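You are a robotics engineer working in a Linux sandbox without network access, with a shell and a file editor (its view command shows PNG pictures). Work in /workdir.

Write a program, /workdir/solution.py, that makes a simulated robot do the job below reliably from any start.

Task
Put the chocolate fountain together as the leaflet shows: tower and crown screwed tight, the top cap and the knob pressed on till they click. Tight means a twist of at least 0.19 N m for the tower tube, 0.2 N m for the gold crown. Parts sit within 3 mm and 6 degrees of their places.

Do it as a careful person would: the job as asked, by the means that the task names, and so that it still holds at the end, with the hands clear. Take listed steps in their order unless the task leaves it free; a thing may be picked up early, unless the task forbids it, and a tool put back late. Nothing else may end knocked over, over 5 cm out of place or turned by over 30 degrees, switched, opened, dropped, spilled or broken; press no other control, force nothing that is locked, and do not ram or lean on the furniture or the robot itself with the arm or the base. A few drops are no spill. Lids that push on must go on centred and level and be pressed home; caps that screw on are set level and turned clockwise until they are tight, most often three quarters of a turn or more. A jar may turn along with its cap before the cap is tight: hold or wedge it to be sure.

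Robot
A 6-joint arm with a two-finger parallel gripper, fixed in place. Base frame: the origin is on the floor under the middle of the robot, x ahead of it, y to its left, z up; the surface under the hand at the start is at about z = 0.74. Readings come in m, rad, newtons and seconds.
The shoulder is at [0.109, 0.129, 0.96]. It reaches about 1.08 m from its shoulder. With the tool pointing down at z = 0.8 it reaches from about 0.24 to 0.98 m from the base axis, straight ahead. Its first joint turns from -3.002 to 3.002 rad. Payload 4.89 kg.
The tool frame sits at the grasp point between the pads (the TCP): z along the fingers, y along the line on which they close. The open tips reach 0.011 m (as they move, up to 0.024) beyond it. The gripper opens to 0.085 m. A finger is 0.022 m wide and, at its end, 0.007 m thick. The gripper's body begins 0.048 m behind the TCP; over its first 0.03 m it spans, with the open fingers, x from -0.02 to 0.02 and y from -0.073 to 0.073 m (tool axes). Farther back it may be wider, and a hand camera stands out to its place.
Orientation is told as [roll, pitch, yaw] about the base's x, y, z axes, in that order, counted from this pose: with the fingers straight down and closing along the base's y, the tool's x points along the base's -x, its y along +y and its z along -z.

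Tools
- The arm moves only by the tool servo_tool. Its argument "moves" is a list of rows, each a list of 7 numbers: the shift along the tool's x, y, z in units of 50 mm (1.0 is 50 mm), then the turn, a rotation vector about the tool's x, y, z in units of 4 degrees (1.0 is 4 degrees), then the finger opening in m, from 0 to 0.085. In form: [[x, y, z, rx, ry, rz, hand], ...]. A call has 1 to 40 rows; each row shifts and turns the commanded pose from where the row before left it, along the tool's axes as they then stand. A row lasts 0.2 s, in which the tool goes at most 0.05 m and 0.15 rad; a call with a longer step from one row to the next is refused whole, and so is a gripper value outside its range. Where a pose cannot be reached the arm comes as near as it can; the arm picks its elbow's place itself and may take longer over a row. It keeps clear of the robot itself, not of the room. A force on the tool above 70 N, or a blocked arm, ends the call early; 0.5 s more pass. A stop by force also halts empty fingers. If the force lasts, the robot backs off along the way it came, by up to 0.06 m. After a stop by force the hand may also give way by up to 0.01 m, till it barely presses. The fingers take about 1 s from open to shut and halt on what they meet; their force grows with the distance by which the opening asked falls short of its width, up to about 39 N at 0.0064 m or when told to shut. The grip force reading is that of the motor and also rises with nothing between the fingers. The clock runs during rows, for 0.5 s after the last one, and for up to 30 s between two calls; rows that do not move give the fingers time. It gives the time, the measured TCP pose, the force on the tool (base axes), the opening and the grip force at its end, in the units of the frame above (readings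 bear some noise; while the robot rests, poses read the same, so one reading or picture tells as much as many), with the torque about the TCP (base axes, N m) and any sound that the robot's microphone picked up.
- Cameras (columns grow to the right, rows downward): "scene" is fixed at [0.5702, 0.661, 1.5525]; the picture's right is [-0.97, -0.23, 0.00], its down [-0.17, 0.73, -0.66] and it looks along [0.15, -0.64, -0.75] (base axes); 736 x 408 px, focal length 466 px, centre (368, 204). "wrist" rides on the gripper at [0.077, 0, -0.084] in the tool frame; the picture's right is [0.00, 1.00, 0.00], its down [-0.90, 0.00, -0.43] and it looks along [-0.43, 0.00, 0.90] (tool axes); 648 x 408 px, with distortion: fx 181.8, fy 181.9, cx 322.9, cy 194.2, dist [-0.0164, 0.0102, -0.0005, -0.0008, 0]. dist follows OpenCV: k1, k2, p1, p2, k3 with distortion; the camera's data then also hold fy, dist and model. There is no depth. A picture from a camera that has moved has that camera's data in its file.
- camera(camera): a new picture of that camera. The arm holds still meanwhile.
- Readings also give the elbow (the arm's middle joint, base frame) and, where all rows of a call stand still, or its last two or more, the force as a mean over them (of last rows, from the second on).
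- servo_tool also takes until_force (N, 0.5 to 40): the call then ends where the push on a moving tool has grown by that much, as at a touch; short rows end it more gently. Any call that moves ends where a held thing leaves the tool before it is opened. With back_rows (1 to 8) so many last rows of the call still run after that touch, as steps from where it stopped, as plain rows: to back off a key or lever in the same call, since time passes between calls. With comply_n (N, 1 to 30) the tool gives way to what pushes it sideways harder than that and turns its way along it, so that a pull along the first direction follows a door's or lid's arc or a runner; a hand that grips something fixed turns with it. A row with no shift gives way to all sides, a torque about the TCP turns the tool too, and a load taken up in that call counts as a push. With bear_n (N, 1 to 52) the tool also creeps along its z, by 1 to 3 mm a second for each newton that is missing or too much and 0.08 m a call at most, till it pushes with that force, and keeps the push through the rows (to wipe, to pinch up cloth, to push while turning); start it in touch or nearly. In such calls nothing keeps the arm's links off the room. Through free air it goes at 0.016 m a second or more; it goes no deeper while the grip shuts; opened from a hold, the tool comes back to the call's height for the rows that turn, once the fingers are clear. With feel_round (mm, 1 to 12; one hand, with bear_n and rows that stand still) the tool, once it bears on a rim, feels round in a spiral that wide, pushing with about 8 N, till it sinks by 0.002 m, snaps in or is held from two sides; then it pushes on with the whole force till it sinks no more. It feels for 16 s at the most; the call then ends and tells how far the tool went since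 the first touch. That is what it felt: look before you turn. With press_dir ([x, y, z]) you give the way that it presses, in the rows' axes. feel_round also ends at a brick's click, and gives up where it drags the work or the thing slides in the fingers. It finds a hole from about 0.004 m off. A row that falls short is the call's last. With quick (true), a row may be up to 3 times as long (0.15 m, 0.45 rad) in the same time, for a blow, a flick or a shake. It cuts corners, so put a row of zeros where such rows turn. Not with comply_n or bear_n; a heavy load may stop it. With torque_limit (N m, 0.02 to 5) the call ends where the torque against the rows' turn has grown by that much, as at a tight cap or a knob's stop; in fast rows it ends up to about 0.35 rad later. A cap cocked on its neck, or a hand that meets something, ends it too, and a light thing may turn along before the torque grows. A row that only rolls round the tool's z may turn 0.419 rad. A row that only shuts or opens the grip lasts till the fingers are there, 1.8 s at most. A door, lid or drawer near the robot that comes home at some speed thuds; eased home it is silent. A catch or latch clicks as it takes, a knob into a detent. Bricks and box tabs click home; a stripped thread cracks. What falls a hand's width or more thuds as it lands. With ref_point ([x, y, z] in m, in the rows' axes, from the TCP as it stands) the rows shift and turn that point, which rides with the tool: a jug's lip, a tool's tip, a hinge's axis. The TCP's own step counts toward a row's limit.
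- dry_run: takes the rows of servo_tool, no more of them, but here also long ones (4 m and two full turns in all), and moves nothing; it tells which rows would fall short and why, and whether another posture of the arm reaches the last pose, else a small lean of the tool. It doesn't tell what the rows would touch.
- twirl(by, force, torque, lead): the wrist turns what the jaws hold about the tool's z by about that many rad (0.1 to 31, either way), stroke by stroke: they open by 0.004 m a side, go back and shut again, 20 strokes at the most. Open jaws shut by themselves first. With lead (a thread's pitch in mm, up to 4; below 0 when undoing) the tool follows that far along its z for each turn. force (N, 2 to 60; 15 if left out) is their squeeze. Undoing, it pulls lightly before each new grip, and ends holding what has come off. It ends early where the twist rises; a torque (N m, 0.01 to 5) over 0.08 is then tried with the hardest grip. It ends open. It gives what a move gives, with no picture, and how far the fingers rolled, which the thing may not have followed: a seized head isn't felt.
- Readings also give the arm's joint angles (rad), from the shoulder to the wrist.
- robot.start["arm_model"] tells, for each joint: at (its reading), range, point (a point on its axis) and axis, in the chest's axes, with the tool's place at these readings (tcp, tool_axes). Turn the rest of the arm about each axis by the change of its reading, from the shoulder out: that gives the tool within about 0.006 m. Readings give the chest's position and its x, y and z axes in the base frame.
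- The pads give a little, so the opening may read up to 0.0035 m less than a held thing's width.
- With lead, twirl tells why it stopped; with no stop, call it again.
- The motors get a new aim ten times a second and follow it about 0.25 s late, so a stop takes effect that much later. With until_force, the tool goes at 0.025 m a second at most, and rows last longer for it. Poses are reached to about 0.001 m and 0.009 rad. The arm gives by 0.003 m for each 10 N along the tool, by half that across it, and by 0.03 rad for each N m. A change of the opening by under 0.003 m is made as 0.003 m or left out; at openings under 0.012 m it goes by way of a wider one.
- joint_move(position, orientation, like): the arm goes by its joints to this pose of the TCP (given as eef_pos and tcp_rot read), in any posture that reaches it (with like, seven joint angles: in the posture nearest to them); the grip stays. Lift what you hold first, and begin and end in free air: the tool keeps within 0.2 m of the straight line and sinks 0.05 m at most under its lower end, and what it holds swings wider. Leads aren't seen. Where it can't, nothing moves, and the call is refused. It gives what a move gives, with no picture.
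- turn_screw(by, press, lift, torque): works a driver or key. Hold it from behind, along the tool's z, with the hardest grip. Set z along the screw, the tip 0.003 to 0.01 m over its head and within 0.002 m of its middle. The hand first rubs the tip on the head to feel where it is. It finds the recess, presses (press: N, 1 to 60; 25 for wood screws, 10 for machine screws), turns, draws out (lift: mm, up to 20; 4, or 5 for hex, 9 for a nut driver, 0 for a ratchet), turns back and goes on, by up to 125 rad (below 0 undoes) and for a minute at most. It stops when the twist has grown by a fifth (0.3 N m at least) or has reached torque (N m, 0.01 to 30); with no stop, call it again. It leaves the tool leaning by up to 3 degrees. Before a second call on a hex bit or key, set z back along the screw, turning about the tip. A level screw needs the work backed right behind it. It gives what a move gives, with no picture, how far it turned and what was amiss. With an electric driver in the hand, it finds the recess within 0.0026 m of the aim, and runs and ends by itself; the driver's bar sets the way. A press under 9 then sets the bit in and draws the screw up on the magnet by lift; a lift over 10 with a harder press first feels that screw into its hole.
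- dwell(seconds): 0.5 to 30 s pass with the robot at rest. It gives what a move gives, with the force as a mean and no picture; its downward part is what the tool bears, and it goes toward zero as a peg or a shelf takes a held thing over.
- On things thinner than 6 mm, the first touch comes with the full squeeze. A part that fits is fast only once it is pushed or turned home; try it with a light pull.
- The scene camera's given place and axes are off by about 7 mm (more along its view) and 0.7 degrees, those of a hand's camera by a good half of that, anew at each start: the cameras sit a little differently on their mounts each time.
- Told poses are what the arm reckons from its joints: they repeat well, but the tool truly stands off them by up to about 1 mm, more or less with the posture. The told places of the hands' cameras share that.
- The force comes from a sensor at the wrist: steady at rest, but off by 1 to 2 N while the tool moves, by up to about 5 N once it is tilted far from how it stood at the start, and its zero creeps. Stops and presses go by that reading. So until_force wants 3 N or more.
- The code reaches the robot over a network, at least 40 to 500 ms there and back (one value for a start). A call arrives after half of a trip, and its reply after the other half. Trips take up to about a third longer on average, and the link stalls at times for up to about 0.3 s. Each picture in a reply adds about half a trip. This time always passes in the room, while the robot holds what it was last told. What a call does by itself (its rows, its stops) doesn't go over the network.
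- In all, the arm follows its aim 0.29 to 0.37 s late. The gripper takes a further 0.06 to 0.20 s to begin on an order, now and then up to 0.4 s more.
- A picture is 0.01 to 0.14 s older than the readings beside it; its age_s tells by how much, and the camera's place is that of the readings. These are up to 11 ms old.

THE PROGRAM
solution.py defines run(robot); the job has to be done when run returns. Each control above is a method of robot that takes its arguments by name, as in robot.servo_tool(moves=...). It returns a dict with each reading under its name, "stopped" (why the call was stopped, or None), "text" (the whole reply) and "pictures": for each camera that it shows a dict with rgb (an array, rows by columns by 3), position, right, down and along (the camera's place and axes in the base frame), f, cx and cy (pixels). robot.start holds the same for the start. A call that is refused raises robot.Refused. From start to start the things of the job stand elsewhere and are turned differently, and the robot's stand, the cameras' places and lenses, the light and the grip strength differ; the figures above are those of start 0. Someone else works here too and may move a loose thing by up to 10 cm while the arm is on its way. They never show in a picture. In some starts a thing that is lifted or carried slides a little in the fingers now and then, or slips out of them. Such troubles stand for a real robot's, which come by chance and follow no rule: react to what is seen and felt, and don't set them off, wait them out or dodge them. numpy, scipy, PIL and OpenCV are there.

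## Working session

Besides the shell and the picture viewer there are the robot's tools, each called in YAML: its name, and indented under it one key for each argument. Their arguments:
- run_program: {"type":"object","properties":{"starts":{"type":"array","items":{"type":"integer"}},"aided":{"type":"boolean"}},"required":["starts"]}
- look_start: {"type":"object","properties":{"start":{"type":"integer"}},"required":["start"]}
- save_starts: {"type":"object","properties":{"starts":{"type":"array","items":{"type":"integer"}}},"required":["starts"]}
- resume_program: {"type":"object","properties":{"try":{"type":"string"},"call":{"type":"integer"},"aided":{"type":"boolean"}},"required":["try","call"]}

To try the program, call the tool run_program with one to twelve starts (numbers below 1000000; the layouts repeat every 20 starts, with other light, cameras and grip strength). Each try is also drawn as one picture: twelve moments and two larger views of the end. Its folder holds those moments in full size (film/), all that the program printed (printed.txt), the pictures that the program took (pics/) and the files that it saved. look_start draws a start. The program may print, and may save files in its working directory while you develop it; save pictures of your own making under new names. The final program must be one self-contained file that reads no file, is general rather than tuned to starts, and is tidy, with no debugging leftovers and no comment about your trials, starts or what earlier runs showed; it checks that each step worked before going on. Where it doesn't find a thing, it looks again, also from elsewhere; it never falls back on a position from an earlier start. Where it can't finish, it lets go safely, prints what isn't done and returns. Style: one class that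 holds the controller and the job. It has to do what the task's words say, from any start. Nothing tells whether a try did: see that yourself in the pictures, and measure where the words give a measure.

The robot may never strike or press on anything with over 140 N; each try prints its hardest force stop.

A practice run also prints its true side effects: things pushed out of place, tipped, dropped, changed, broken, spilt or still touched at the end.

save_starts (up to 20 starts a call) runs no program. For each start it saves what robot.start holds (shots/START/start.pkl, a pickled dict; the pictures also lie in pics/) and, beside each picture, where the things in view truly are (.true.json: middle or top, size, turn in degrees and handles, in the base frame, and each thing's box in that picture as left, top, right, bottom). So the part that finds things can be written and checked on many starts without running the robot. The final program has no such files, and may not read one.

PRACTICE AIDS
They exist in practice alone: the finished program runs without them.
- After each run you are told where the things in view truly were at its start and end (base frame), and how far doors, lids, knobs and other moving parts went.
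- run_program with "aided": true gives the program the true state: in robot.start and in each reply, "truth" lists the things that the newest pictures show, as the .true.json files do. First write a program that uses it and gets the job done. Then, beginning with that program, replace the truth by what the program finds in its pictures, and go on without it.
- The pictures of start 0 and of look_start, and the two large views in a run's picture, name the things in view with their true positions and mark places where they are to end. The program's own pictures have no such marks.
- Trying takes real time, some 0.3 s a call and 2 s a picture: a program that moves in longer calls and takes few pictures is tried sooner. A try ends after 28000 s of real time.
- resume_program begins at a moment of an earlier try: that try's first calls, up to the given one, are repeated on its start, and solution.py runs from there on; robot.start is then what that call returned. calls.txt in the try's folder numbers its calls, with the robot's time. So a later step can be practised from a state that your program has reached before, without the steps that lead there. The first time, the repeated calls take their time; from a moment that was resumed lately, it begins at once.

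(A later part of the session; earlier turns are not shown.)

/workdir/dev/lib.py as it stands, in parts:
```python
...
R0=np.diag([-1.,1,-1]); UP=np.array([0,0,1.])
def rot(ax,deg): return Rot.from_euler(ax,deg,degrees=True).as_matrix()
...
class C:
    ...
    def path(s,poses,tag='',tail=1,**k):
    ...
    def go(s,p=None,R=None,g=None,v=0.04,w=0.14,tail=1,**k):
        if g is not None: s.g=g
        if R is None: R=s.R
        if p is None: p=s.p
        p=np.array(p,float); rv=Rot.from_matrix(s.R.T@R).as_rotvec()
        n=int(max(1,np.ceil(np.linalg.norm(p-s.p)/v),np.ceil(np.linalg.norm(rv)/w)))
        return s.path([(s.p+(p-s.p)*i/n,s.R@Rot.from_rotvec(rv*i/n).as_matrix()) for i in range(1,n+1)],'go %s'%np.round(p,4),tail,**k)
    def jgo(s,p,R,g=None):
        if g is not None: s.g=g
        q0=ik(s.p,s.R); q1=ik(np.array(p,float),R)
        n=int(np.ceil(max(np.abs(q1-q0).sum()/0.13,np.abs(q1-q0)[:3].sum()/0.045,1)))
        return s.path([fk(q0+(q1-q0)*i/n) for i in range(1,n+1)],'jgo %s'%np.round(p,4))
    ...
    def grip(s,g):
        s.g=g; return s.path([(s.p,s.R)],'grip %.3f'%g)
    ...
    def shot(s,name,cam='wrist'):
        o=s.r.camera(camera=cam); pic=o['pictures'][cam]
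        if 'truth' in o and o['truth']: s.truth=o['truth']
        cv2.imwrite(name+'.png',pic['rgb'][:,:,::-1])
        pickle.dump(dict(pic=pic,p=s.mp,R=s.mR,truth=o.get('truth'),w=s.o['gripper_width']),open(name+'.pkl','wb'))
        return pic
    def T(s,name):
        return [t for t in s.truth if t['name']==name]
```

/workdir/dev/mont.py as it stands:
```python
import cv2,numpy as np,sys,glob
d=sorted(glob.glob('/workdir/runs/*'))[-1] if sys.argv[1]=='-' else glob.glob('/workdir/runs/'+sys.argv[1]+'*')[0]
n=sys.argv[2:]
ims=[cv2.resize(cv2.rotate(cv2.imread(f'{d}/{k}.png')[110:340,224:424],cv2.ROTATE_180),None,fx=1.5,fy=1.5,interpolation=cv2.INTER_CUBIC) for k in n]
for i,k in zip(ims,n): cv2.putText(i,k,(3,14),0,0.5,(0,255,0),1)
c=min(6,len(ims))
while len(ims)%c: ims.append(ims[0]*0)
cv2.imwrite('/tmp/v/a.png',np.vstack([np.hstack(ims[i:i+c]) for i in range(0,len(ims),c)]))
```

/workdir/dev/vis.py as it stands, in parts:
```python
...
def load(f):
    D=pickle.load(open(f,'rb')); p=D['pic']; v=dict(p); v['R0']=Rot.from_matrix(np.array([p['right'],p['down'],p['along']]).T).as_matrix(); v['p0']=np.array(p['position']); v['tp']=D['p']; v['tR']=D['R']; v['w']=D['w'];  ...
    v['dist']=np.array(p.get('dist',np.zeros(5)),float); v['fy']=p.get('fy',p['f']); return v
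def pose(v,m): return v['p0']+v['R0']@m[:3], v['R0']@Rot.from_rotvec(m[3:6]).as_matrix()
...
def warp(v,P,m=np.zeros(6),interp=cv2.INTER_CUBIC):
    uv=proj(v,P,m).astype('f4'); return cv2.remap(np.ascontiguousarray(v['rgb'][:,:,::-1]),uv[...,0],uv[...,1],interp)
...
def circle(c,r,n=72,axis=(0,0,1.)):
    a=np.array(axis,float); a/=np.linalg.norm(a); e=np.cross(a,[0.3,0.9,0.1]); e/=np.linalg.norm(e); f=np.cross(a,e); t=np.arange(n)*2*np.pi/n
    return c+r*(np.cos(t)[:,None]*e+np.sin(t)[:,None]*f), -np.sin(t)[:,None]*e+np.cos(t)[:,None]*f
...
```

resume_program:
  try: "runs/010_start12"
  call: 59
  aided: true

```text
start 12: the program ran to its end; ended at 170 s after 18 calls; force stops 0; side effects: none; picture: runs/011_start12/film.png
truly, at the start (base frame, m): fountain base middle [0.743, -0.085, 0.789], turned -92.0 degrees; auger middle [0.849, 0.093, 0.837], turned -85.0 degrees; pierced guard ring middle [0.778, 0.088, 0.761], turned -85.0 degrees; large fountain tier middle [0.854, 0.3, 0.762], turned 107.0 degrees; black spacer middle [0.706, 0.121, 0.759], turned 87.0 degrees; middle fountain tier middle [0.838, -0.364, 0.765], turned -91.0 degrees; black spacer middle [0.67, -0.428, 0.755], turned 43.0 degrees; small fountain tier middle [0.708, 0.221, 0.765], turned -47.0 degrees; tower tube middle [0.852, -0.263, 0.834], turned -91.0 degrees; gold crown middle [0.916, -0.242, 0.758], turned -12.0 degrees; white top cap middle [0.731, -0.327, 0.761], turned -91.0 degrees; red knob middle [0.864, -0.452, 0.749], turned -1.0 degrees
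truly, at the end (base frame, m): fountain base middle [0.743, -0.085, 0.789], turned -92.0 degrees; auger middle [0.773, -0.086, 0.891], turned -92.0 degrees; pierced guard ring middle [0.778, 0.088, 0.761], turned -85.0 degrees; large fountain tier middle [0.854, 0.3, 0.762], turned 107.0 degrees; black spacer middle [0.706, 0.121, 0.759], turned 87.0 degrees; middle fountain tier middle [0.838, -0.364, 0.765], turned -91.0 degrees; black spacer middle [0.67, -0.428, 0.755], turned 43.0 degrees; small fountain tier middle [0.708, 0.221, 0.765], turned -47.0 degrees; tower tube middle [0.773, -0.086, 0.888], turned -91.0 degrees; gold crown middle [0.916, -0.242, 0.758], turned -12.0 degrees; white top cap middle [0.731, -0.327, 0.761], turned -91.0 degrees; red knob middle [0.864, -0.452, 0.749], turned -1.0 degrees; fountain leaflet middle [1.082, -0.053, 0.873], turned -94.0 degrees; blue peg board middle [0.791, -0.323, 0.752], turned -91.0 degrees; blue tier board middle [0.784, 0.163, 0.751], turned -85.0 degrees
0.0, -1.1, -0.3] T [0.09, -0.09, 0.04] w 0.0331 29.5 | []
turn t 156.3 p [0.773, -0.0861, 0.9609] err [ 0.3 -0.1  0.5] [1. 3. 3.] F [-0.5, -0.7, -0.4] T [0.05, -0.06, 0.04] w 0.0331 29.9 | []
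turn t 157.2 p [0.773, -0.0862, 0.9608] err [ 0.3 -0.2  0.4] [1. 3. 3.] F [0.6, -1.5, -0.1] T [0.1, 0.03, 0.08] w 0.0331 29.4 | []
turn t 158.2 p [0.773, -0.0862, 0.9608] err [ 0.3 -0.2  0.5] [1. 2. 6.] F [0.1, -1.3, -0.3] T [0.07, -0.04, 0.15] w 0.0331 29.4 | []
turn t 159.1 p [0.773, -0.0862, 0.9608] err [ 0.3 -0.2  0.5] [2. 2. 8.] F [1.4, -3.6, -0.2] T [0.14, -0.07, 0.22] w 0.0331 30.0 | []
turn t 160.1 p [0.773, -0.0863, 0.9607] err [ 0.3 -0.3  0.5] [ 2.  0. 12.] F [1.5, -3.3, -0.3] T [0.08, -0.02, 0.32] w 0.0331 30.0 | []
dwell t 161.3 p [0.773, -0.0863, 0.9607] err [ 0.3 -0.3  0.5] [ 2.  0. 12.] F [1.6, -3.7, 0.2] T [0.13, -0.01, 0.31] w 0.0331 29.3 | ['mean force: [1.47, -3.47, -0.06]']
[{'name': 'tower tube', 'centre': [0.772, -0.086, 0.888], 'size': [0.04, 0.04, 0.172], 'yaw': -82.0, 'tilt': 0, 'foot_top_z': [0.802, 0.974]}] [{'name': 'fountain base', 'centre': [0.743, -0.085, 0.789], 'size': [0.185, 0.245, 0.098], 'yaw': -92.0, 'tilt': 0, 'foot_top_z': [0.74, 0.838]}]
turn t 162.6 p [0.7729, -0.0863, 0.9607] err [-0.1  0.   0. ] [ 0. -0. -2.] F [1.5, -4.4, -0.5] T [0.26, -0.03, 0.35] w 0.0331 29.7 | []
turn t 163.5 p [0.7729, -0.0863, 0.9607] err [-0.1  0.   0. ] [-2. -0. -0.] F [1.4, -4.1, 0.0] T [0.19, -0.03, 0.36] w 0.0331 29.3 | []
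turn t 164.4 p [0.7729, -0.0863, 0.9607] err [-0.1  0.   0. ] [-2. -2. -1.] F [1.7, -3.7, -0.3] T [0.12, 0.02, 0.35] w 0.0331 29.8 | []
turn t 165.3 p [0.7729, -0.0864, 0.9606] err [-0.1 -0.1 -0.1] [-2. -2. -1.] F [1.2, -3.8, -0.3] T [0.15, -0.07, 0.35] w 0.0331 30.4 | []
turn t 166.3 p [0.7727, -0.0863, 0.9606] err [-0.3  0.  -0.1] [-2. -4.  6.] F [1.0, -3.5, -0.4] T [0.06, -0.05, 0.49] w 0.0331 29.5 | []
[{'name': 'tower tube', 'centre': [0.773, -0.086, 0.888], 'size': [0.04, 0.04, 0.172], 'yaw': -91.0, 'tilt': 0, 'foot_top_z': [0.802, 0.974]}] [{'name': 'fountain base', 'centre': [0.743, -0.085, 0.789], 'size': [0.185, 0.245, 0.098], 'yaw': -92.0, 'tilt': 0, 'foot_top_z': [0.74, 0.838]}]
grip 0.060 t 168.1 p [0.7722, -0.0855, 0.9607] err [-0.8  0.8  0. ] [ -2.  -3. -14.] F [-0.5, -0.7, -0.3] T [0.11, -0.08, 0.01] w 0.0595 0.1 | ['mean force: [-0.1, -1.36, -0.36]']
go [ 0.773  -0.0863  1.0107] t 169.5 p [0.7722, -0.0857, 1.011] err [-0.8  0.6  0.3] [ -2.  -3. -14.] F [-0.3, -0.3, -0.4] T [0.05, -0.05, 0.0] w 0.0601 0.0 | []
```

```bash
cd /workdir; d=$(ls -d runs/* | tail -1); cat $d/printed.txt | cut -c1-330
```

```text
go [ 0.7727 -0.086   0.9605] t 152.8 p [0.7726, -0.0858, 0.9608] err [-0.1  0.2  0.3] [ 3. -0. -2.] F [-0.6, -0.7, -0.2] T [0.1, -0.08, 0.01] w 0.0504 0.1 | []
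grip 0.000 t 154.4 p [0.7728, -0.086, 0.961] err [0.1 0.  0.5] [ 4. -2. -2.] F [0.8, -1.4, -0.1] T [0.03, -0.05, 0.01] w 0.0331 29.7 | ['mean force: [0.11, -1.33, 0.03]']
turn t 155.3 p [0.773, -0.0861, 0.9609] err [ 0.3 -0.1  0.4] [ 1.  3. -2.] F [0.0, -1.1, -0.3] T [0.09, -0.09, 0.04] w 0.0331 29.5 | []
turn t 156.3 p [0.773, -0.0861, 0.9609] err [ 0.3 -0.1  0.5] [1. 3. 3.] F [-0.5, -0.7, -0.4] T [0.05, -0.06, 0.04] w 0.0331 29.9 | []
turn t 157.2 p [0.773, -0.0862, 0.9608] err [ 0.3 -0.2  0.4] [1. 3. 3.] F [0.6, -1.5, -0.1] T [0.1, 0.03, 0.08] w 0.0331 29.4 | []
turn t 158.2 p [0.773, -0.0862, 0.9608] err [ 0.3 -0.2  0.5] [1. 2. 6.] F [0.1, -1.3, -0.3] T [0.07, -0.04, 0.15] w 0.0331 29.4 | []
turn t 159.1 p [0.773, -0.0862, 0.9608] err [ 0.3 -0.2  0.5] [2. 2. 8.] F [1.4, -3.6, -0.2] T [0.14, -0.07, 0.22] w 0.0331 30.0 | []
turn t 160.1 p [0.773, -0.0863, 0.9607] err [ 0.3 -0.3  0.5] [ 2.  0. 12.] F [1.5, -3.3, -0.3] T [0.08, -0.02, 0.32] w 0.0331 30.0 | []
dwell t 161.3 p [0.773, -0.0863, 0.9607] err [ 0.3 -0.3  0.5] [ 2.  0. 12.] F [1.6, -3.7, 0.2] T [0.13, -0.01, 0.31] w 0.0331 29.3 | ['mean force: [1.47, -3.47, -0.06]']
[{'name': 'tower tube', 'centre': [0.772, -0.086, 0.888], 'size': [0.04, 0.04, 0.172], 'yaw': -82.0, 'tilt': 0, 'foot_top_z': [0.802, 0.974]}] [{'name': 'fountain base', 'centre': [0.743, -0.085, 0.789], 'size': [0.185, 0.245, 0.098], 'yaw': -92.0, 'tilt': 0, 'foot_top_z': [0.74, 0.838]}]
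turn t 162.6 p [0.7729, -0.0863, 0.9607] err [-0.1  0.   0. ] [ 0. -0. -2.] F [1.5, -4.4, -0.5] T [0.26, -0.03, 0.35] w 0.0331 29.7 | []
turn t 163.5 p [0.7729, -0.0863, 0.9607] err [-0.1  0.   0. ] [-2. -0. -0.] F [1.4, -4.1, 0.0] T [0.19, -0.03, 0.36] w 0.0331 29.3 | []
turn t 164.4 p [0.7729, -0.0863, 0.9607] err [-0.1  0.   0. ] [-2. -2. -1.] F [1.7, -3.7, -0.3] T [0.12, 0.02, 0.35] w 0.0331 29.8 | []
turn t 165.3 p [0.7729, -0.0864, 0.9606] err [-0.1 -0.1 -0.1] [-2. -2. -1.] F [1.2, -3.8, -0.3] T [0.15, -0.07, 0.35] w 0.0331 30.4 | []
turn t 166.3 p [0.7727, -0.0863, 0.9606] err [-0.3  0.  -0.1] [-2. -4.  6.] F [1.0, -3.5, -0.4] T [0.06, -0.05, 0.49] w 0.0331 29.5 | []
[{'name': 'tower tube', 'centre': [0.773, -0.086, 0.888], 'size': [0.04, 0.04, 0.172], 'yaw': -91.0, 'tilt': 0, 'foot_top_z': [0.802, 0.974]}] [{'name': 'fountain base', 'centre': [0.743, -0.085, 0.789], 'size': [0.185, 0.245, 0.098], 'yaw': -92.0, 'tilt': 0, 'foot_top_z': [0.74, 0.838]}]
grip 0.060 t 168.1 p [0.7722, -0.0855, 0.9607] err [-0.8  0.8  0. ] [ -2.  -3. -14.] F [-0.5, -0.7, -0.3] T [0.11, -0.08, 0.01] w 0.0595 0.1 | ['mean force: [-0.1, -1.36, -0.36]']
go [ 0.773  -0.0863  1.0107] t 169.5 p [0.7722, -0.0857, 1.011] err [-0.8  0.6  0.3] [ -2.  -3. -14.] F [-0.3, -0.3, -0.4] T [0.05, -0.05, 0.0] w 0.0601 0.0 | []
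```

```bash
cd /workdir; cat runs/011_start12/calls.txt | tail -1; cat > solution.py <<'E'
import sys; sys.path.insert(0,'/workdir/dev')
from lib import *
def run(robot):
    c=C(robot); AX=np.array([0.7729,-0.0864,0]); c.go(c.p+[0,0,0.03])
    def tr(n): print(n,[(t['centre'],t['tilt'],t['foot_top_z']) for t in c.T(n)])
    def ring(tag,name,xy,z,yaw,g,below,tilt=None):
        A=np.r_[xy,0]; R=rot('z',yaw)@R0; Rg=R if tilt is None else tilt@R
        c.jgo(A+[0,0,1.0],R,g=g); c.go(A+[0,0,z+0.04],Rg); c.shot(tag+'0'); c.go(A+[0,0,z],Rg,v=0.02); c.shot(tag+'1')
        c.grip(0.0); c.go(A+[0,0,0.85]); c.shot(tag+'2'); c.go(A+[0,0,1.03],R0); c.go(AX+[0,0,1.03]); c.go(AX+[0,0,0.98+below+0.003]); c.shot(tag+'3')
        c.go(AX+[0,0,0.945],v=0.004,until_force=6); c.shot(tag+'4')
        c.grip(g); c.go(AX+[0,0,1.03]); c.shot(tag+'5'); tr(name)
    ring('g','pierced guard ring',(0.778,0.088),0.773,-90,0.065,0.025)
    ring('s','black spacer',(0.706,0.121),0.773,-90,0.06,0.025) if 0 else None
    ring('l','large fountain tier',(0.854,0.3015),0.793,0,0.06,0.05,rot('x',-5))
    ring('s','black spacer',(0.706,0.121),0.773,-90,0.06,0.025)
    ring('m','middle fountain tier',(0.838,-0.364),0.795,0,0.06,0.047)
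E
```

```text
77 169.5 s servo_tool
```

resume_program:
  try: "runs/011_start12"
  call: 77
  aided: true

```text
start 12: the program ran to its end; ended at 280 s after 69 calls; force stops 0; side effects: none; picture: runs/012_start12/film.png
truly, at the start (base frame, m): fountain base middle [0.743, -0.085, 0.789], turned -92.0 degrees; auger middle [0.849, 0.093, 0.837], turned -85.0 degrees; pierced guard ring middle [0.778, 0.088, 0.761], turned -85.0 degrees; large fountain tier middle [0.854, 0.3, 0.762], turned 107.0 degrees; black spacer middle [0.706, 0.121, 0.759], turned 87.0 degrees; middle fountain tier middle [0.838, -0.364, 0.765], turned -91.0 degrees; black spacer middle [0.67, -0.428, 0.755], turned 43.0 degrees; small fountain tier middle [0.708, 0.221, 0.765], turned -47.0 degrees; tower tube middle [0.852, -0.263, 0.834], turned -91.0 degrees; gold crown middle [0.916, -0.242, 0.758], turned -12.0 degrees; white top cap middle [0.731, -0.327, 0.761], turned -91.0 degrees; red knob middle [0.864, -0.452, 0.749], turned -1.0 degrees
truly, at the end (base frame, m): fountain base middle [0.743, -0.085, 0.789], turned -92.0 degrees; auger middle [0.773, -0.086, 0.891], turned -92.0 degrees; pierced guard ring middle [0.771, -0.086, 0.815], turned -3.0 degrees; large fountain tier middle [0.772, -0.087, 0.863], turned 108.0 degrees; middle fountain tier middle [0.772, -0.086, 0.905], turned -89.0 degrees; black spacer middle [0.67, -0.428, 0.755], turned 43.0 degrees; small fountain tier middle [0.708, 0.221, 0.765], turned -47.0 degrees; tower tube middle [0.773, -0.086, 0.888], turned -91.0 degrees; gold crown middle [0.916, -0.242, 0.758], turned -12.0 degrees; white top cap middle [0.731, -0.327, 0.761], turned -91.0 degrees; red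 knob middle [0.864, -0.452, 0.749], turned -1.0 degrees; fountain leaflet middle [1.082, -0.053, 0.873], turned -94.0 degrees; blue peg board middle [0.791, -0.323, 0.752], turned -91.0 degrees; blue tier board middle [0.784, 0.163, 0.751], turned -85.0 degrees
[0.12, -0.07, 0.0] w 0.0404 28.3 | ["stopped in row 11: the force on the tool changed by as much as was asked; the commanded pose now lies on the row's line, as far along as the tool got"]
grip 0.060 t 248.8 p [0.7737, -0.0877, 0.9749] err [ 0.6 -1.1  0.2] [0. 0. 0.] F [-0.9, -0.5, -0.6] T [0.09, -0.13, 0.01] w 0.0595 0.0 | ['mean force: [-0.74, -0.59, -0.59]']
go [ 0.7729 -0.0864  1.03  ] t 250.1 p [0.7739, -0.0869, 1.0304] err [ 1.  -0.5  0.4] [0. 0. 0.] F [-0.5, -0.6, -0.4] T [0.09, -0.06, 0.01] w 0.0595 0.1 | []
black spacer [([0.772, -0.086, 0.891], 0, [0.88, 0.902]), ([0.67, -0.428, 0.755], 12, [0.74, 0.771])]
jgo [ 0.838 -0.364  1.   ] t 258.0 p [0.8397, -0.3639, 0.9997] err [ 1.7  0.1 -0.3] [ 2. -2.  5.] F [0.1, -0.7, 0.6] T [0.11, 0.03, 0.03] w 0.0595 0.1 | []
go [ 0.838 -0.364  0.835] t 259.9 p [0.8406, -0.3641, 0.8351] err [ 2.6 -0.1  0.1] [ 0. -2.  5.] F [-0.4, -0.7, -0.1] T [0.11, -0.06, 0.01] w 0.0595 0.1 | []
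go [ 0.838 -0.364  0.795] t 261.7 p [0.8405, -0.364, 0.7949] err [ 2.5  0.  -0.1] [ 0. -2.  5.] F [-0.3, -0.6, -0.3] T [0.11, -0.03, 0.01] w 0.0595 0.0 | []
grip 0.000 t 263.6 p [0.8406, -0.364, 0.7953] err [2.6 0.  0.3] [ 0. -2.  5.] F [-0.5, -0.7, -0.3] T [0.13, -0.06, 0.02] w 0.0428 29.6 | ['mean force: [-0.23, -0.74, -0.02]']
go [ 0.838 -0.364  0.85 ] t 265.0 p [0.8405, -0.3639, 0.8496] err [ 2.5  0.1 -0.4] [ 0. -2.  5.] F [-0.4, -0.6, -0.7] T [0.09, -0.05, 0.02] w 0.0428 29.8 | []
go [ 0.838 -0.364  1.03 ] t 267.1 p [0.8399, -0.3637, 1.03] err [1.9 0.3 0. ] [ 0. -2.  5.] F [-0.4, -1.1, -1.0] T [0.16, -0.06, 0.0] w 0.0428 30.1 | []
go [ 0.7729 -0.0864  1.03  ] t 269.6 p [0.7738, -0.0867, 1.0304] err [ 0.9 -0.3  0.4] [ 0. -2.  5.] F [-0.4, -0.8, -0.9] T [0.12, -0.07, 0.02] w 0.0428 29.4 | []
go [ 0.7729 -0.0864  1.03  ] t 270.7 p [0.7738, -0.0871, 1.0303] err [ 0.9 -0.7  0.3] [ 0. -2.  5.] F [-0.7, -0.8, -0.7] T [0.11, -0.11, 0.01] w 0.0428 29.0 | ['mean force: [-0.49, -0.69, -0.8]']
go [ 0.7729 -0.0864  0.945 ] t 276.3 p [0.7742, -0.0868, 0.9446] err [ 1.3 -0.4 -0.4] [ 0. -2.  5.] F [0.1, -0.7, -0.4] T [0.12, 0.01, 0.02] w 0.0428 29.1 | []
grip 0.060 t 278.0 p [0.7741, -0.0868, 0.9448] err [ 1.2 -0.4 -0.2] [ 0. -2.  5.] F [0.1, -0.3, 0.3] T [0.06, 0.01, 0.02] w 0.0601 0.0 | ['mean force: [0.01, -0.55, 0.05]']
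go [ 0.7729 -0.0864  1.03  ] t 279.5 p [0.7737, -0.0871, 1.0296] err [ 0.8 -0.7 -0.4] [ 0. -2.  5.] F [-0.3, -0.8, -0.3] T [0.12, -0.04, 0.0] w 0.0601 0.2 | []
middle fountain tier [([0.772, -0.086, 0.905], 0, [0.888, 0.922])]
```

```bash
cd /workdir; d=$(ls -d runs/* | tail -1); cat $d/printed.txt | sed 's/err.*\] F/F/' | cut -c1-250; python3 dev/mont.py - g{0..5} l{0..5} s{0..5} m{0..5}
```

```text
go [ 0.7721 -0.0854  1.0409] t 170.6 p [0.7725, -0.0857, 1.0404] F [-0.2, -0.8, -0.4] T [0.13, -0.02, -0.01] w 0.0595 0.1 | []
jgo [0.778 0.088 1.   ] t 175.0 p [0.7779, 0.0878, 1.0001] F [-0.3, -0.8, 0.0] T [0.13, -0.05, 0.02] w 0.0647 0.0 | []
go [0.778 0.088 0.813] t 176.9 p [0.7771, 0.0879, 0.8123] F [-0.2, -0.4, 0.1] T [0.07, -0.03, 0.03] w 0.0647 0.0 | []
go [0.778 0.088 0.773] t 178.6 p [0.777, 0.0879, 0.7734] F [-0.6, -0.6, -0.1] T [0.08, -0.07, 0.02] w 0.0647 0.1 | []
grip 0.000 t 180.9 p [0.777, 0.0878, 0.7727] F [-0.1, -0.7, 0.0] T [0.1, -0.02, 0.02] w 0.0501 29.3 | ['mean force: [-0.32, -0.69, 0.02]']
go [0.778 0.088 0.85 ] t 182.3 p [0.7774, 0.0872, 0.8496] F [-0.1, -0.5, -1.0] T [0.07, -0.02, 0.01] w 0.0501 29.8 | []
go [0.778 0.088 1.03 ] t 185.8 p [0.7787, 0.0877, 1.0302] F [0.0, -0.3, -0.1] T [0.06, 0.0, 0.0] w 0.0501 29.2 | []
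go [ 0.7729 -0.0864  1.03  ] t 187.8 p [0.7734, -0.0868, 1.0303] F [0.0, -0.1, -0.6] T [0.03, 0.0, 0.01] w 0.0501 28.9 | []
go [ 0.7729 -0.0864  1.008 ] t 188.9 p [0.7733, -0.0866, 1.0084] F [-0.2, -0.4, -0.4] T [0.07, -0.02, 0.02] w 0.0501 30.0 | []
go [ 0.7729 -0.0864  0.945 ] t 193.2 p [0.7732, -0.0868, 0.9455] F [-0.4, -0.4, -0.5] T [0.08, -0.06, 0.03] w 0.0501 30.0 | []
grip 0.065 t 195.0 p [0.7732, -0.0868, 0.9455] F [-0.6, -0.5, -0.2] T [0.08, -0.09, 0.02] w 0.0653 0.0 | ['mean force: [-0.45, -0.52, -0.21]', 'heard: thud']
go [ 0.7729 -0.0864  1.03  ] t 196.5 p [0.7729, -0.0866, 1.0303] F [-0.7, -1.0, 0.1] T [0.15, -0.11, -0.01] w 0.0653 0.1 | []
pierced guard ring [([0.771, -0.086, 0.815], 0, [0.802, 0.828])]
jgo [0.854  0.3015 1.    ] t 204.8 p [0.8534, 0.3011, 1.0002] F [-0.2, -0.9, 0.0] T [0.14, -0.04, 0.01] w 0.0601 0.0 | []
go [0.854  0.3015 0.833 ] t 206.8 p [0.8533, 0.3011, 0.8325] F [0.1, -0.9, 0.4] T [0.13, 0.01, 0.02] w 0.0601 0.0 | []
go [0.854  0.3015 0.793 ] t 208.5 p [0.8534, 0.3013, 0.7932] F [-0.1, -0.9, -0.1] T [0.12, -0.01, 0.03] w 0.0601 0.1 | []
grip 0.000 t 210.5 p [0.8534, 0.3014, 0.7934] F [-0.2, -1.1, -0.4] T [0.16, -0.01, 0.03] w 0.0439 29.5 | ['mean force: [-0.1, -0.93, -0.12]']
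go [0.854  0.3015 0.85  ] t 211.8 p [0.8533, 0.3013, 0.8501] F [-0.1, -0.7, -1.5] T [0.09, -0.01, 0.01] w 0.0439 29.5 | []
go [0.854  0.3015 1.03  ] t 213.9 p [0.8539, 0.3015, 1.0298] F [0.1, -1.2, -0.9] T [0.17, 0.01, 0.01] w 0.0439 29.9 | []
go [ 0.7729 -0.0864  1.03  ] t 216.9 p [0.7736, -0.0869, 1.0307] F [0.1, -0.2, -1.0] T [0.05, 0.02, 0.01] w 0.0439 29.9 | []
go [ 0.7729 -0.0864  1.033 ] t 218.0 p [0.7735, -0.0866, 1.0334] F [-0.2, -0.6, -1.2] T [0.1, -0.03, 0.0] w 0.0439 29.5 | []
go [ 0.7729 -0.0864  0.945 ] t 221.3 p [0.7721, -0.0867, 0.9908] F [-1.4, -0.1, -3.2] T [0.05, -0.07, 0.02] w 0.0439 29.7 | ["stopped in row 13: the force on the tool changed by as much as was asked; the commanded pose now lies on the row's line, as 
grip 0.060 t 223.1 p [0.7736, -0.0869, 0.9925] F [-0.1, -0.3, 0.2] T [0.05, -0.01, 0.01] w 0.0605 0.1 | ['mean force: [-0.62, -0.41, -0.02]']
go [ 0.7729 -0.0864  1.03  ] t 224.2 p [0.774, -0.0862, 1.0314] F [-0.4, -0.8, -0.5] T [0.13, -0.06, 0.01] w 0.0605 0.0 | []
large fountain tier [([0.772, -0.087, 0.863], 0, [0.846, 0.88])]
jgo [0.706 0.121 1.   ] t 229.6 p [0.7077, 0.1203, 1.0016] F [-0.5, -0.8, 0.3] T [0.12, -0.08, 0.01] w 0.0605 0.1 | []
go [0.706 0.121 0.813] t 231.5 p [0.7079, 0.1208, 0.8146] F [-0.4, -0.9, 0.4] T [0.14, -0.06, 0.01] w 0.0605 0.0 | []
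go [0.706 0.121 0.773] t 233.3 p [0.7086, 0.1209, 0.7751] F [0.0, -0.3, -0.2] T [0.06, -0.01, 0.01] w 0.0605 0.0 | []
grip 0.000 t 235.8 p [0.7086, 0.1209, 0.7752] F [-0.5, -0.8, 2.0] T [0.13, 0.0, 0.0] w 0.0408 29.5 | ['mean force: [-0.52, -0.89, 1.44]']
go [0.706 0.121 0.85 ] t 237.2 p [0.7078, 0.1209, 0.8519] F [-0.4, -0.4, -0.2] T [0.05, -0.05, 0.01] w 0.0408 29.2 | []
go [0.706 0.121 1.03 ] t 240.7 p [0.7071, 0.1204, 1.0316] F [-0.1, -0.6, -0.4] T [0.1, -0.03, 0.02] w 0.0408 29.2 | []
go [ 0.7729 -0.0864  1.03  ] t 242.9 p [0.7733, -0.0871, 1.0315] F [-0.4, -0.5, -0.4] T [0.09, -0.05, 0.02] w 0.0404 28.7 | []
go [ 0.7729 -0.0864  1.008 ] t 244.0 p [0.7737, -0.0871, 1.0098] F [-0.3, -0.5, 0.3] T [0.07, -0.04, 0.03] w 0.0404 28.9 | []
go [ 0.7729 -0.0864  0.945 ] t 247.0 p [0.7731, -0.0866, 0.9747] F [-1.0, -0.6, -0.9] T [0.12, -0.07, 0.0] w 0.0404 28.3 | ["stopped in row 11: the force on the tool changed by as much as was asked; the commanded pose now lies on the row's line, as f
grip 0.060 t 248.8 p [0.7737, -0.0877, 0.9749] F [-0.9, -0.5, -0.6] T [0.09, -0.13, 0.01] w 0.0595 0.0 | ['mean force: [-0.74, -0.59, -0.59]']
go [ 0.7729 -0.0864  1.03  ] t 250.1 p [0.7739, -0.0869, 1.0304] F [-0.5, -0.6, -0.4] T [0.09, -0.06, 0.01] w 0.0595 0.1 | []
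black spacer [([0.772, -0.086, 0.891], 0, [0.88, 0.902]), ([0.67, -0.428, 0.755], 12, [0.74, 0.771])]
jgo [ 0.838 -0.364  1.   ] t 258.0 p [0.8397, -0.3639, 0.9997] F [0.1, -0.7, 0.6] T [0.11, 0.03, 0.03] w 0.0595 0.1 | []
go [ 0.838 -0.364  0.835] t 259.9 p [0.8406, -0.3641, 0.8351] F [-0.4, -0.7, -0.1] T [0.11, -0.06, 0.01] w 0.0595 0.1 | []
go [ 0.838 -0.364  0.795] t 261.7 p [0.8405, -0.364, 0.7949] F [-0.3, -0.6, -0.3] T [0.11, -0.03, 0.01] w 0.0595 0.0 | []
grip 0.000 t 263.6 p [0.8406, -0.364, 0.7953] F [-0.5, -0.7, -0.3] T [0.13, -0.06, 0.02] w 0.0428 29.6 | ['mean force: [-0.23, -0.74, -0.02]']
go [ 0.838 -0.364  0.85 ] t 265.0 p [0.8405, -0.3639, 0.8496] F [-0.4, -0.6, -0.7] T [0.09, -0.05, 0.02] w 0.0428 29.8 | []
go [ 0.838 -0.364  1.03 ] t 267.1 p [0.8399, -0.3637, 1.03] F [-0.4, -1.1, -1.0] T [0.16, -0.06, 0.0] w 0.0428 30.1 | []
go [ 0.7729 -0.0864  1.03  ] t 269.6 p [0.7738, -0.0867, 1.0304] F [-0.4, -0.8, -0.9] T [0.12, -0.07, 0.02] w 0.0428 29.4 | []
go [ 0.7729 -0.0864  1.03  ] t 270.7 p [0.7738, -0.0871, 1.0303] F [-0.7, -0.8, -0.7] T [0.11, -0.11, 0.01] w 0.0428 29.0 | ['mean force: [-0.49, -0.69, -0.8]']
go [ 0.7729 -0.0864  0.945 ] t 276.3 p [0.7742, -0.0868, 0.9446] F [0.1, -0.7, -0.4] T [0.12, 0.01, 0.02] w 0.0428 29.1 | []
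grip 0.060 t 278.0 p [0.7741, -0.0868, 0.9448] F [0.1, -0.3, 0.3] T [0.06, 0.01, 0.02] w 0.0601 0.0 | ['mean force: [0.01, -0.55, 0.05]']
go [ 0.7729 -0.0864  1.03  ] t 279.5 p [0.7737, -0.0871, 1.0296] F [-0.3, -0.8, -0.3] T [0.12, -0.04, 0.0] w 0.0601 0.2 | []
middle fountain tier [([0.772, -0.086, 0.905], 0, [0.888, 0.922])]
```

View /tmp/v/a.png

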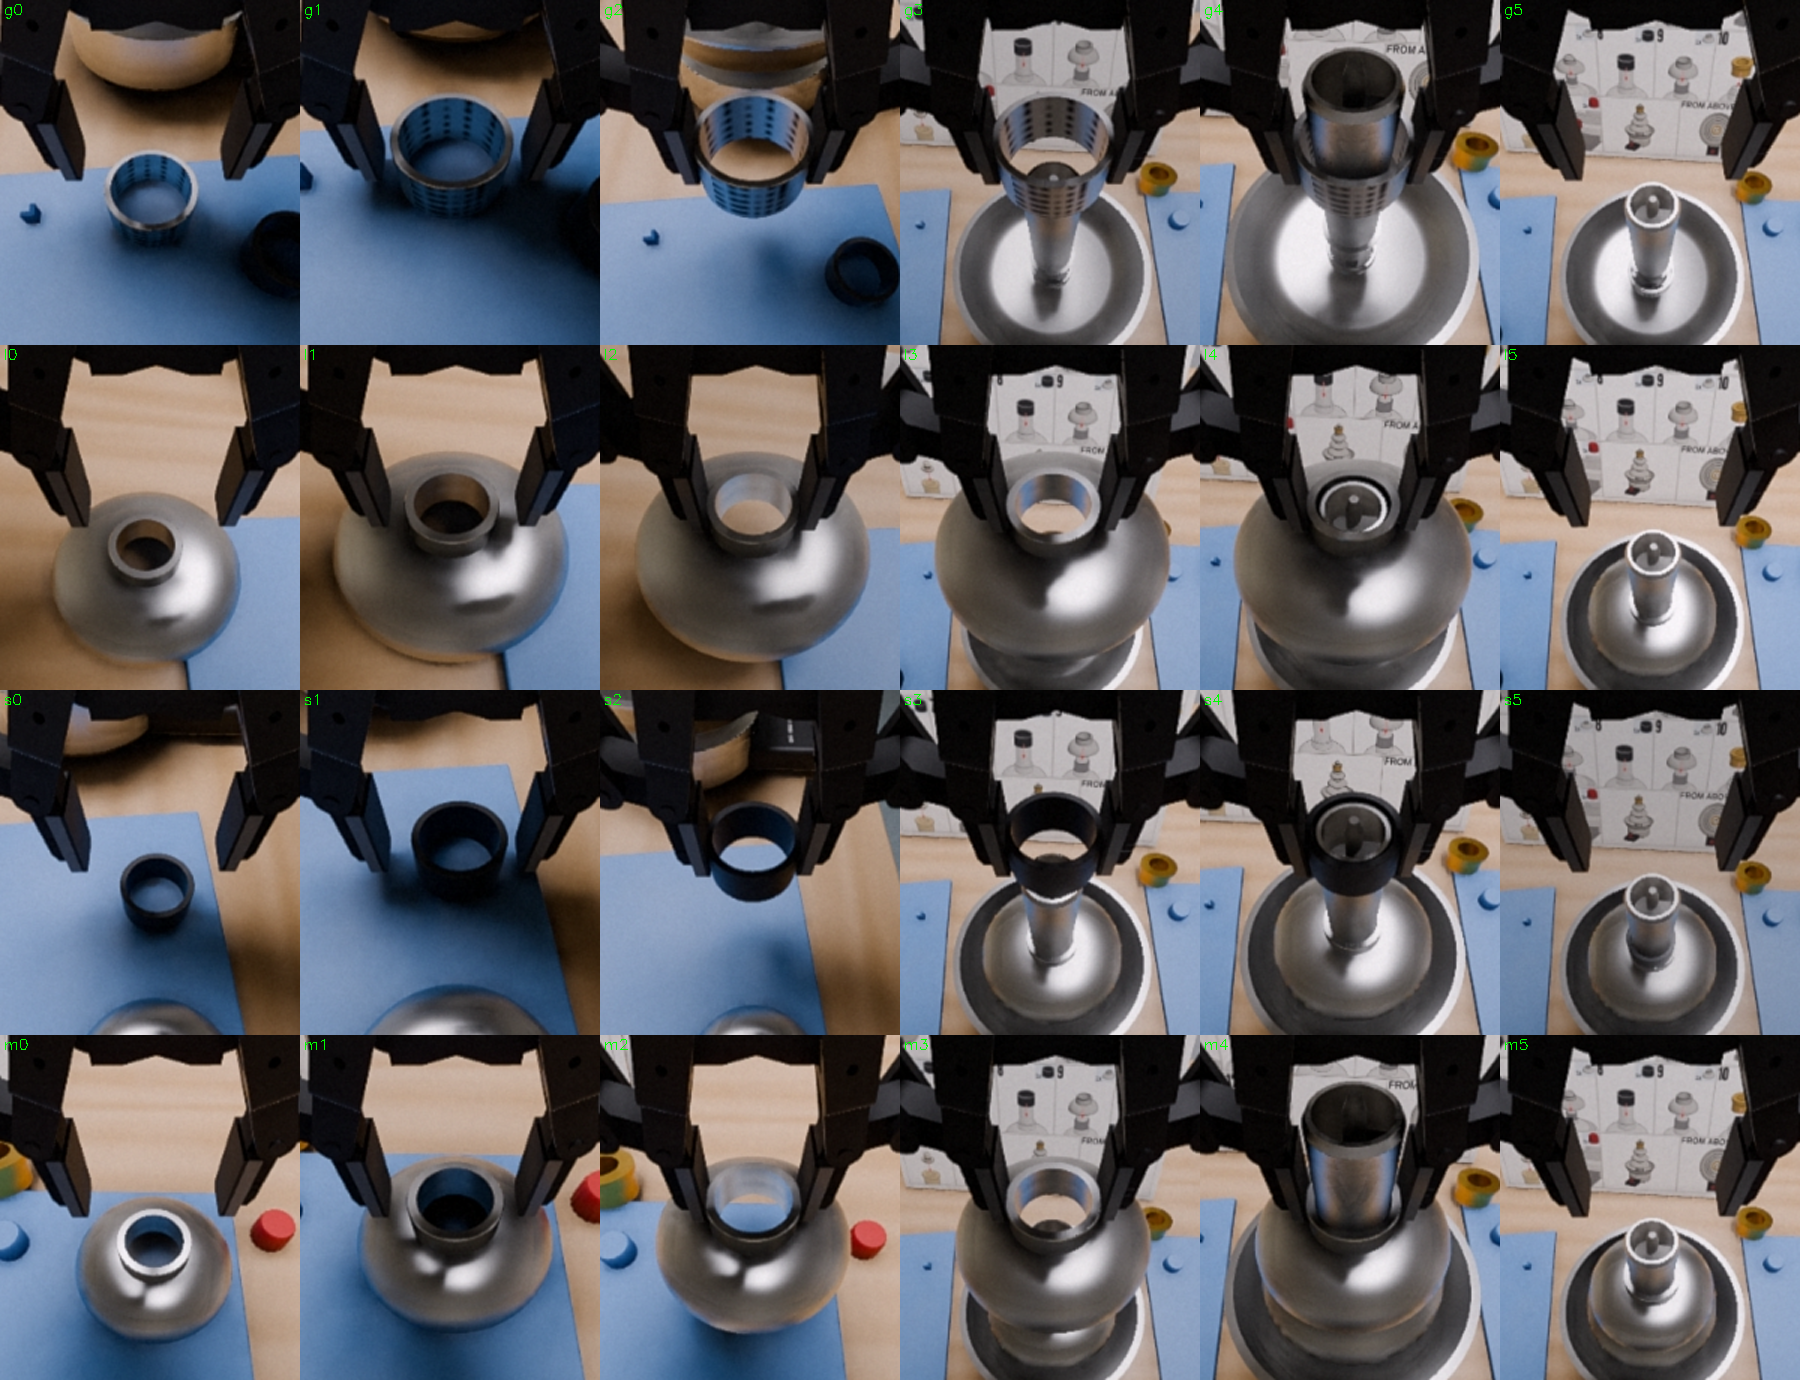

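```bash
cd /workdir; cat runs/012_start12/calls.txt | tail -1; cat > solution.py <<'E'
import sys; sys.path.insert(0,'/workdir/dev')
from lib import *
def run(robot):
    c=C(robot); c.g=0.085
    for tag,xy,top,yaws in (('small',(0.708,0.221),0.782,(0,-60)),('crown',(0.916,-0.242),0.778,(0,40)),('knob',(0.864,-0.452),0.759,(-30,20)),('cap',(0.731,-0.327),0.774,(0,50)),('sp',(0.67,-0.428),0.771,(0,50))):
        A=np.r_[xy,0]
        c.go(A+[0,0,1.02],R0)
        c.go(A+[0,0,top+0.03],rot('z',yaws[0])@R0); c.shot(tag+'0')
        c.go(A+[0,0,top+0.018],rot('z',yaws[1])@rot('y',-35)@R0); c.shot(tag+'1')
        c.go(A+[0,0,1.02],R0)
E
```

```text
146 279.9 s camera
```

resume_program:
  try: "runs/012_start12"
  call: 146
  aided: true

```text
start 12: the program ran to its end; ended at 327 s after 30 calls; force stops 0; side effects: none; picture: runs/013_start12/film.png
truly, at the start (base frame, m): fountain base middle [0.743, -0.085, 0.789], turned -92.0 degrees; auger middle [0.849, 0.093, 0.837], turned -85.0 degrees; pierced guard ring middle [0.778, 0.088, 0.761], turned -85.0 degrees; large fountain tier middle [0.854, 0.3, 0.762], turned 107.0 degrees; black spacer middle [0.706, 0.121, 0.759], turned 87.0 degrees; middle fountain tier middle [0.838, -0.364, 0.765], turned -91.0 degrees; black spacer middle [0.67, -0.428, 0.755], turned 43.0 degrees; small fountain tier middle [0.708, 0.221, 0.765], turned -47.0 degrees; tower tube middle [0.852, -0.263, 0.834], turned -91.0 degrees; gold crown middle [0.916, -0.242, 0.758], turned -12.0 degrees; white top cap middle [0.731, -0.327, 0.761], turned -91.0 degrees; red knob middle [0.864, -0.452, 0.749], turned -1.0 degrees
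truly, at the end (base frame, m): fountain base middle [0.743, -0.085, 0.789], turned -92.0 degrees; auger middle [0.773, -0.086, 0.891], turned -92.0 degrees; pierced guard ring middle [0.774, -0.086, 0.815], turned 0.0 degrees; large fountain tier middle [0.772, -0.086, 0.863], turned 111.0 degrees; black spacer middle [0.772, -0.086, 0.891], turned 179.0 degrees; middle fountain tier middle [0.838, -0.364, 0.765], turned -91.0 degrees; black spacer middle [0.67, -0.428, 0.755], turned 43.0 degrees; small fountain tier middle [0.708, 0.221, 0.765], turned -47.0 degrees; tower tube middle [0.773, -0.086, 0.888], turned -91.0 degrees; gold crown middle [0.916, -0.242, 0.758], turned -12.0 degrees; white top cap middle [0.731, -0.327, 0.761], turned -91.0 degrees; red knob middle [0.864, -0.452, 0.749], turned -1.0 degrees; blue peg board middle [0.791, -0.323, 0.752], turned -91.0 degrees
 1.1, 0.1] T [-0.05, 0.01, -0.11] w 0.0852 0.0 | []
go [ 0.916 -0.242  1.02 ] t 299.3 p [0.9156, -0.2416, 1.0014] err [ -0.4   0.4 -18.6] [ 17. -54.  58.] F [-0.3, -0.5, -0.7] T [0.09, -0.05, 0.01] w 0.0852 0.0 | ['out of reach, approached as far as the arm can: row 7 (row 7: joint 3 at its end (1 is at the shoulder); short by 0.019 m and 0.07 rad)']
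go [ 0.864 -0.452  1.02 ] t 300.5 p [0.9077, -0.2646, 1.0026] err [ 43.7 187.4 -17.4] [ 18. -54.  49.] F [-0.5, -0.5, 0.3] T [0.09, -0.06, 0.01] w 0.0852 0.1 | ['out of reach, approached as far as the arm can: row 1 (row 1: joint 3 at its end (1 is at the shoulder); short by 0.012 m and 0.0 rad)']
go [ 0.864 -0.452  0.789] t 303.1 p [0.8637, -0.4526, 0.79] err [-0.3 -0.6  1. ] [-9.  3. -0.] F [-0.4, -0.7, -0.2] T [0.12, -0.04, 0.02] w 0.0852 0.3 | []
go [ 0.864 -0.452  0.777] t 305.8 p [0.8639, -0.4531, 0.7783] err [-0.1 -1.1  1.3] [-6.  4.  0.] F [0.4, 0.5, -0.9] T [0.03, 0.0, -0.05] w 0.0852 0.1 | []
go [ 0.864 -0.452  1.02 ] t 308.1 p [0.8629, -0.4514, 0.9632] err [ -1.1   0.6 -56.8] [  17. -149.   81.] F [-0.8, -0.7, 0.3] T [0.12, -0.1, 0.01] w 0.0852 0.1 | ['out of reach, approached as far as the arm can: row 6 (row 6: joint 3 at its end (1 is at the shoulder); short by 0.024 m and 0.07 rad)']
go [ 0.731 -0.327  1.02 ] t 310.2 p [0.7312, -0.3266, 1.0197] err [ 0.2  0.4 -0.3] [ 3.  2. -0.] F [-0.6, -0.4, -1.0] T [0.07, -0.09, 0.01] w 0.0852 0.0 | []
go [ 0.731 -0.327  0.804] t 312.4 p [0.7308, -0.3264, 0.8042] err [-0.2  0.6  0.2] [ 0.  4. -0.] F [0.0, -0.5, -0.3] T [0.08, 0.0, 0.01] w 0.0852 0.0 | []
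go [ 0.731 -0.327  0.792] t 315.1 p [0.7306, -0.3266, 0.7921] err [-0.4  0.4  0.1] [-1.  1.  0.] F [0.5, 1.3, -0.2] T [-0.06, 0.06, -0.08] w 0.0852 0.0 | []
go [ 0.731 -0.327  1.02 ] t 317.9 p [0.731, -0.327, 1.0201] err [0.  0.  0.1] [ 2.  1. -3.] F [-0.7, -0.6, -0.9] T [0.1, -0.12, 0.0] w 0.0852 0.0 | []
go [ 0.67  -0.428  1.02 ] t 319.4 p [0.67, -0.4277, 1.0204] err [0.  0.3 0.4] [ 3.  1. -3.] F [-0.2, -1.3, -0.5] T [0.2, -0.03, 0.01] w 0.0852 0.0 | []
go [ 0.67  -0.428  0.801] t 321.5 p [0.6696, -0.4277, 0.8003] err [-0.4  0.3 -0.7] [ 3.  1. -2.] F [0.1, -0.2, 0.1] T [0.03, 0.01, 0.02] w 0.0852 0.0 | []
go [ 0.67  -0.428  0.789] t 324.2 p [0.669, -0.4279, 0.7891] err [-1.   0.1  0.1] [-2. -0.  1.] F [0.3, 1.1, 0.0] T [-0.05, 0.04, -0.08] w 0.0852 0.1 | []
go [ 0.67  -0.428  1.02 ] t 327.0 p [0.67, -0.4277, 1.02] err [0.  0.3 0. ] [-4.  2.  2.] F [-0.2, -0.6, -0.3] T [0.09, -0.02, -0.01] w 0.0852 0.1 | []
```

```bash
cd /workdir; cat > /tmp/c.py <<'E'
import sys; sys.path.insert(0,'dev')
from vis import *
import glob
np.set_printoptions(suppress=True,linewidth=200)
m=np.load('/tmp/m8b.npy'); L=lambda n:load(glob.glob(f'runs/01[23]_start12/{n}.pkl')[0])
def side(v,c,z0,z1,half=0.03,res=0.00015,step=5):
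    c=np.array(c); d=np.r_[(c-pose(v,m)[0][:2]),0]; d/=np.linalg.norm(d); e=np.array([d[1],-d[0],0])
    u,z=np.meshgrid(np.arange(-half,half,res),np.arange(z1,z0,-res)); im=warp(v,np.r_[c,0]+u[...,None]*e+z[...,None]*[0,0,1],m)
    im=(255*(im/255.)**0.7).astype('u1')
    for k in range(int(np.ceil(z0*1000/step))*step,int(z1*1000),step):
        Y=int((z1-k/1000)/res); cv2.putText(im,str(k),(0,Y+3),0,0.35,(0,0,255))
        for a in range(-int(half*200)*5+5,int(half*1000),5): X=int((half+a/1000)/res); cv2.circle(im,(X,Y),1,(0,255,0) if a else (0,0,255),-1)
    return im
a=[side(L('small1'),(0.708,0.221),0.72,0.80,0.05),side(L('crown1'),(0.916,-0.242),0.72,0.80),side(L('knob1'),(0.864,-0.452),0.72,0.80),side(L('cap1'),(0.731,-0.327),0.72,0.80)]
b=[side(L('m1'),(0.838,-0.364),0.72,0.80,0.05),side(L('g1'),(0.778,0.088),0.72,0.80),side(L('sp1'),(0.67,-0.428),0.72,0.80),side(L('cap0'),(0.731,-0.327),0.72,0.80)]
cv2.imwrite('/tmp/v/a.png',np.vstack([np.hstack(a),np.hstack(b)]))
E
python3 /tmp/c.py
```

```text
(no output)
```

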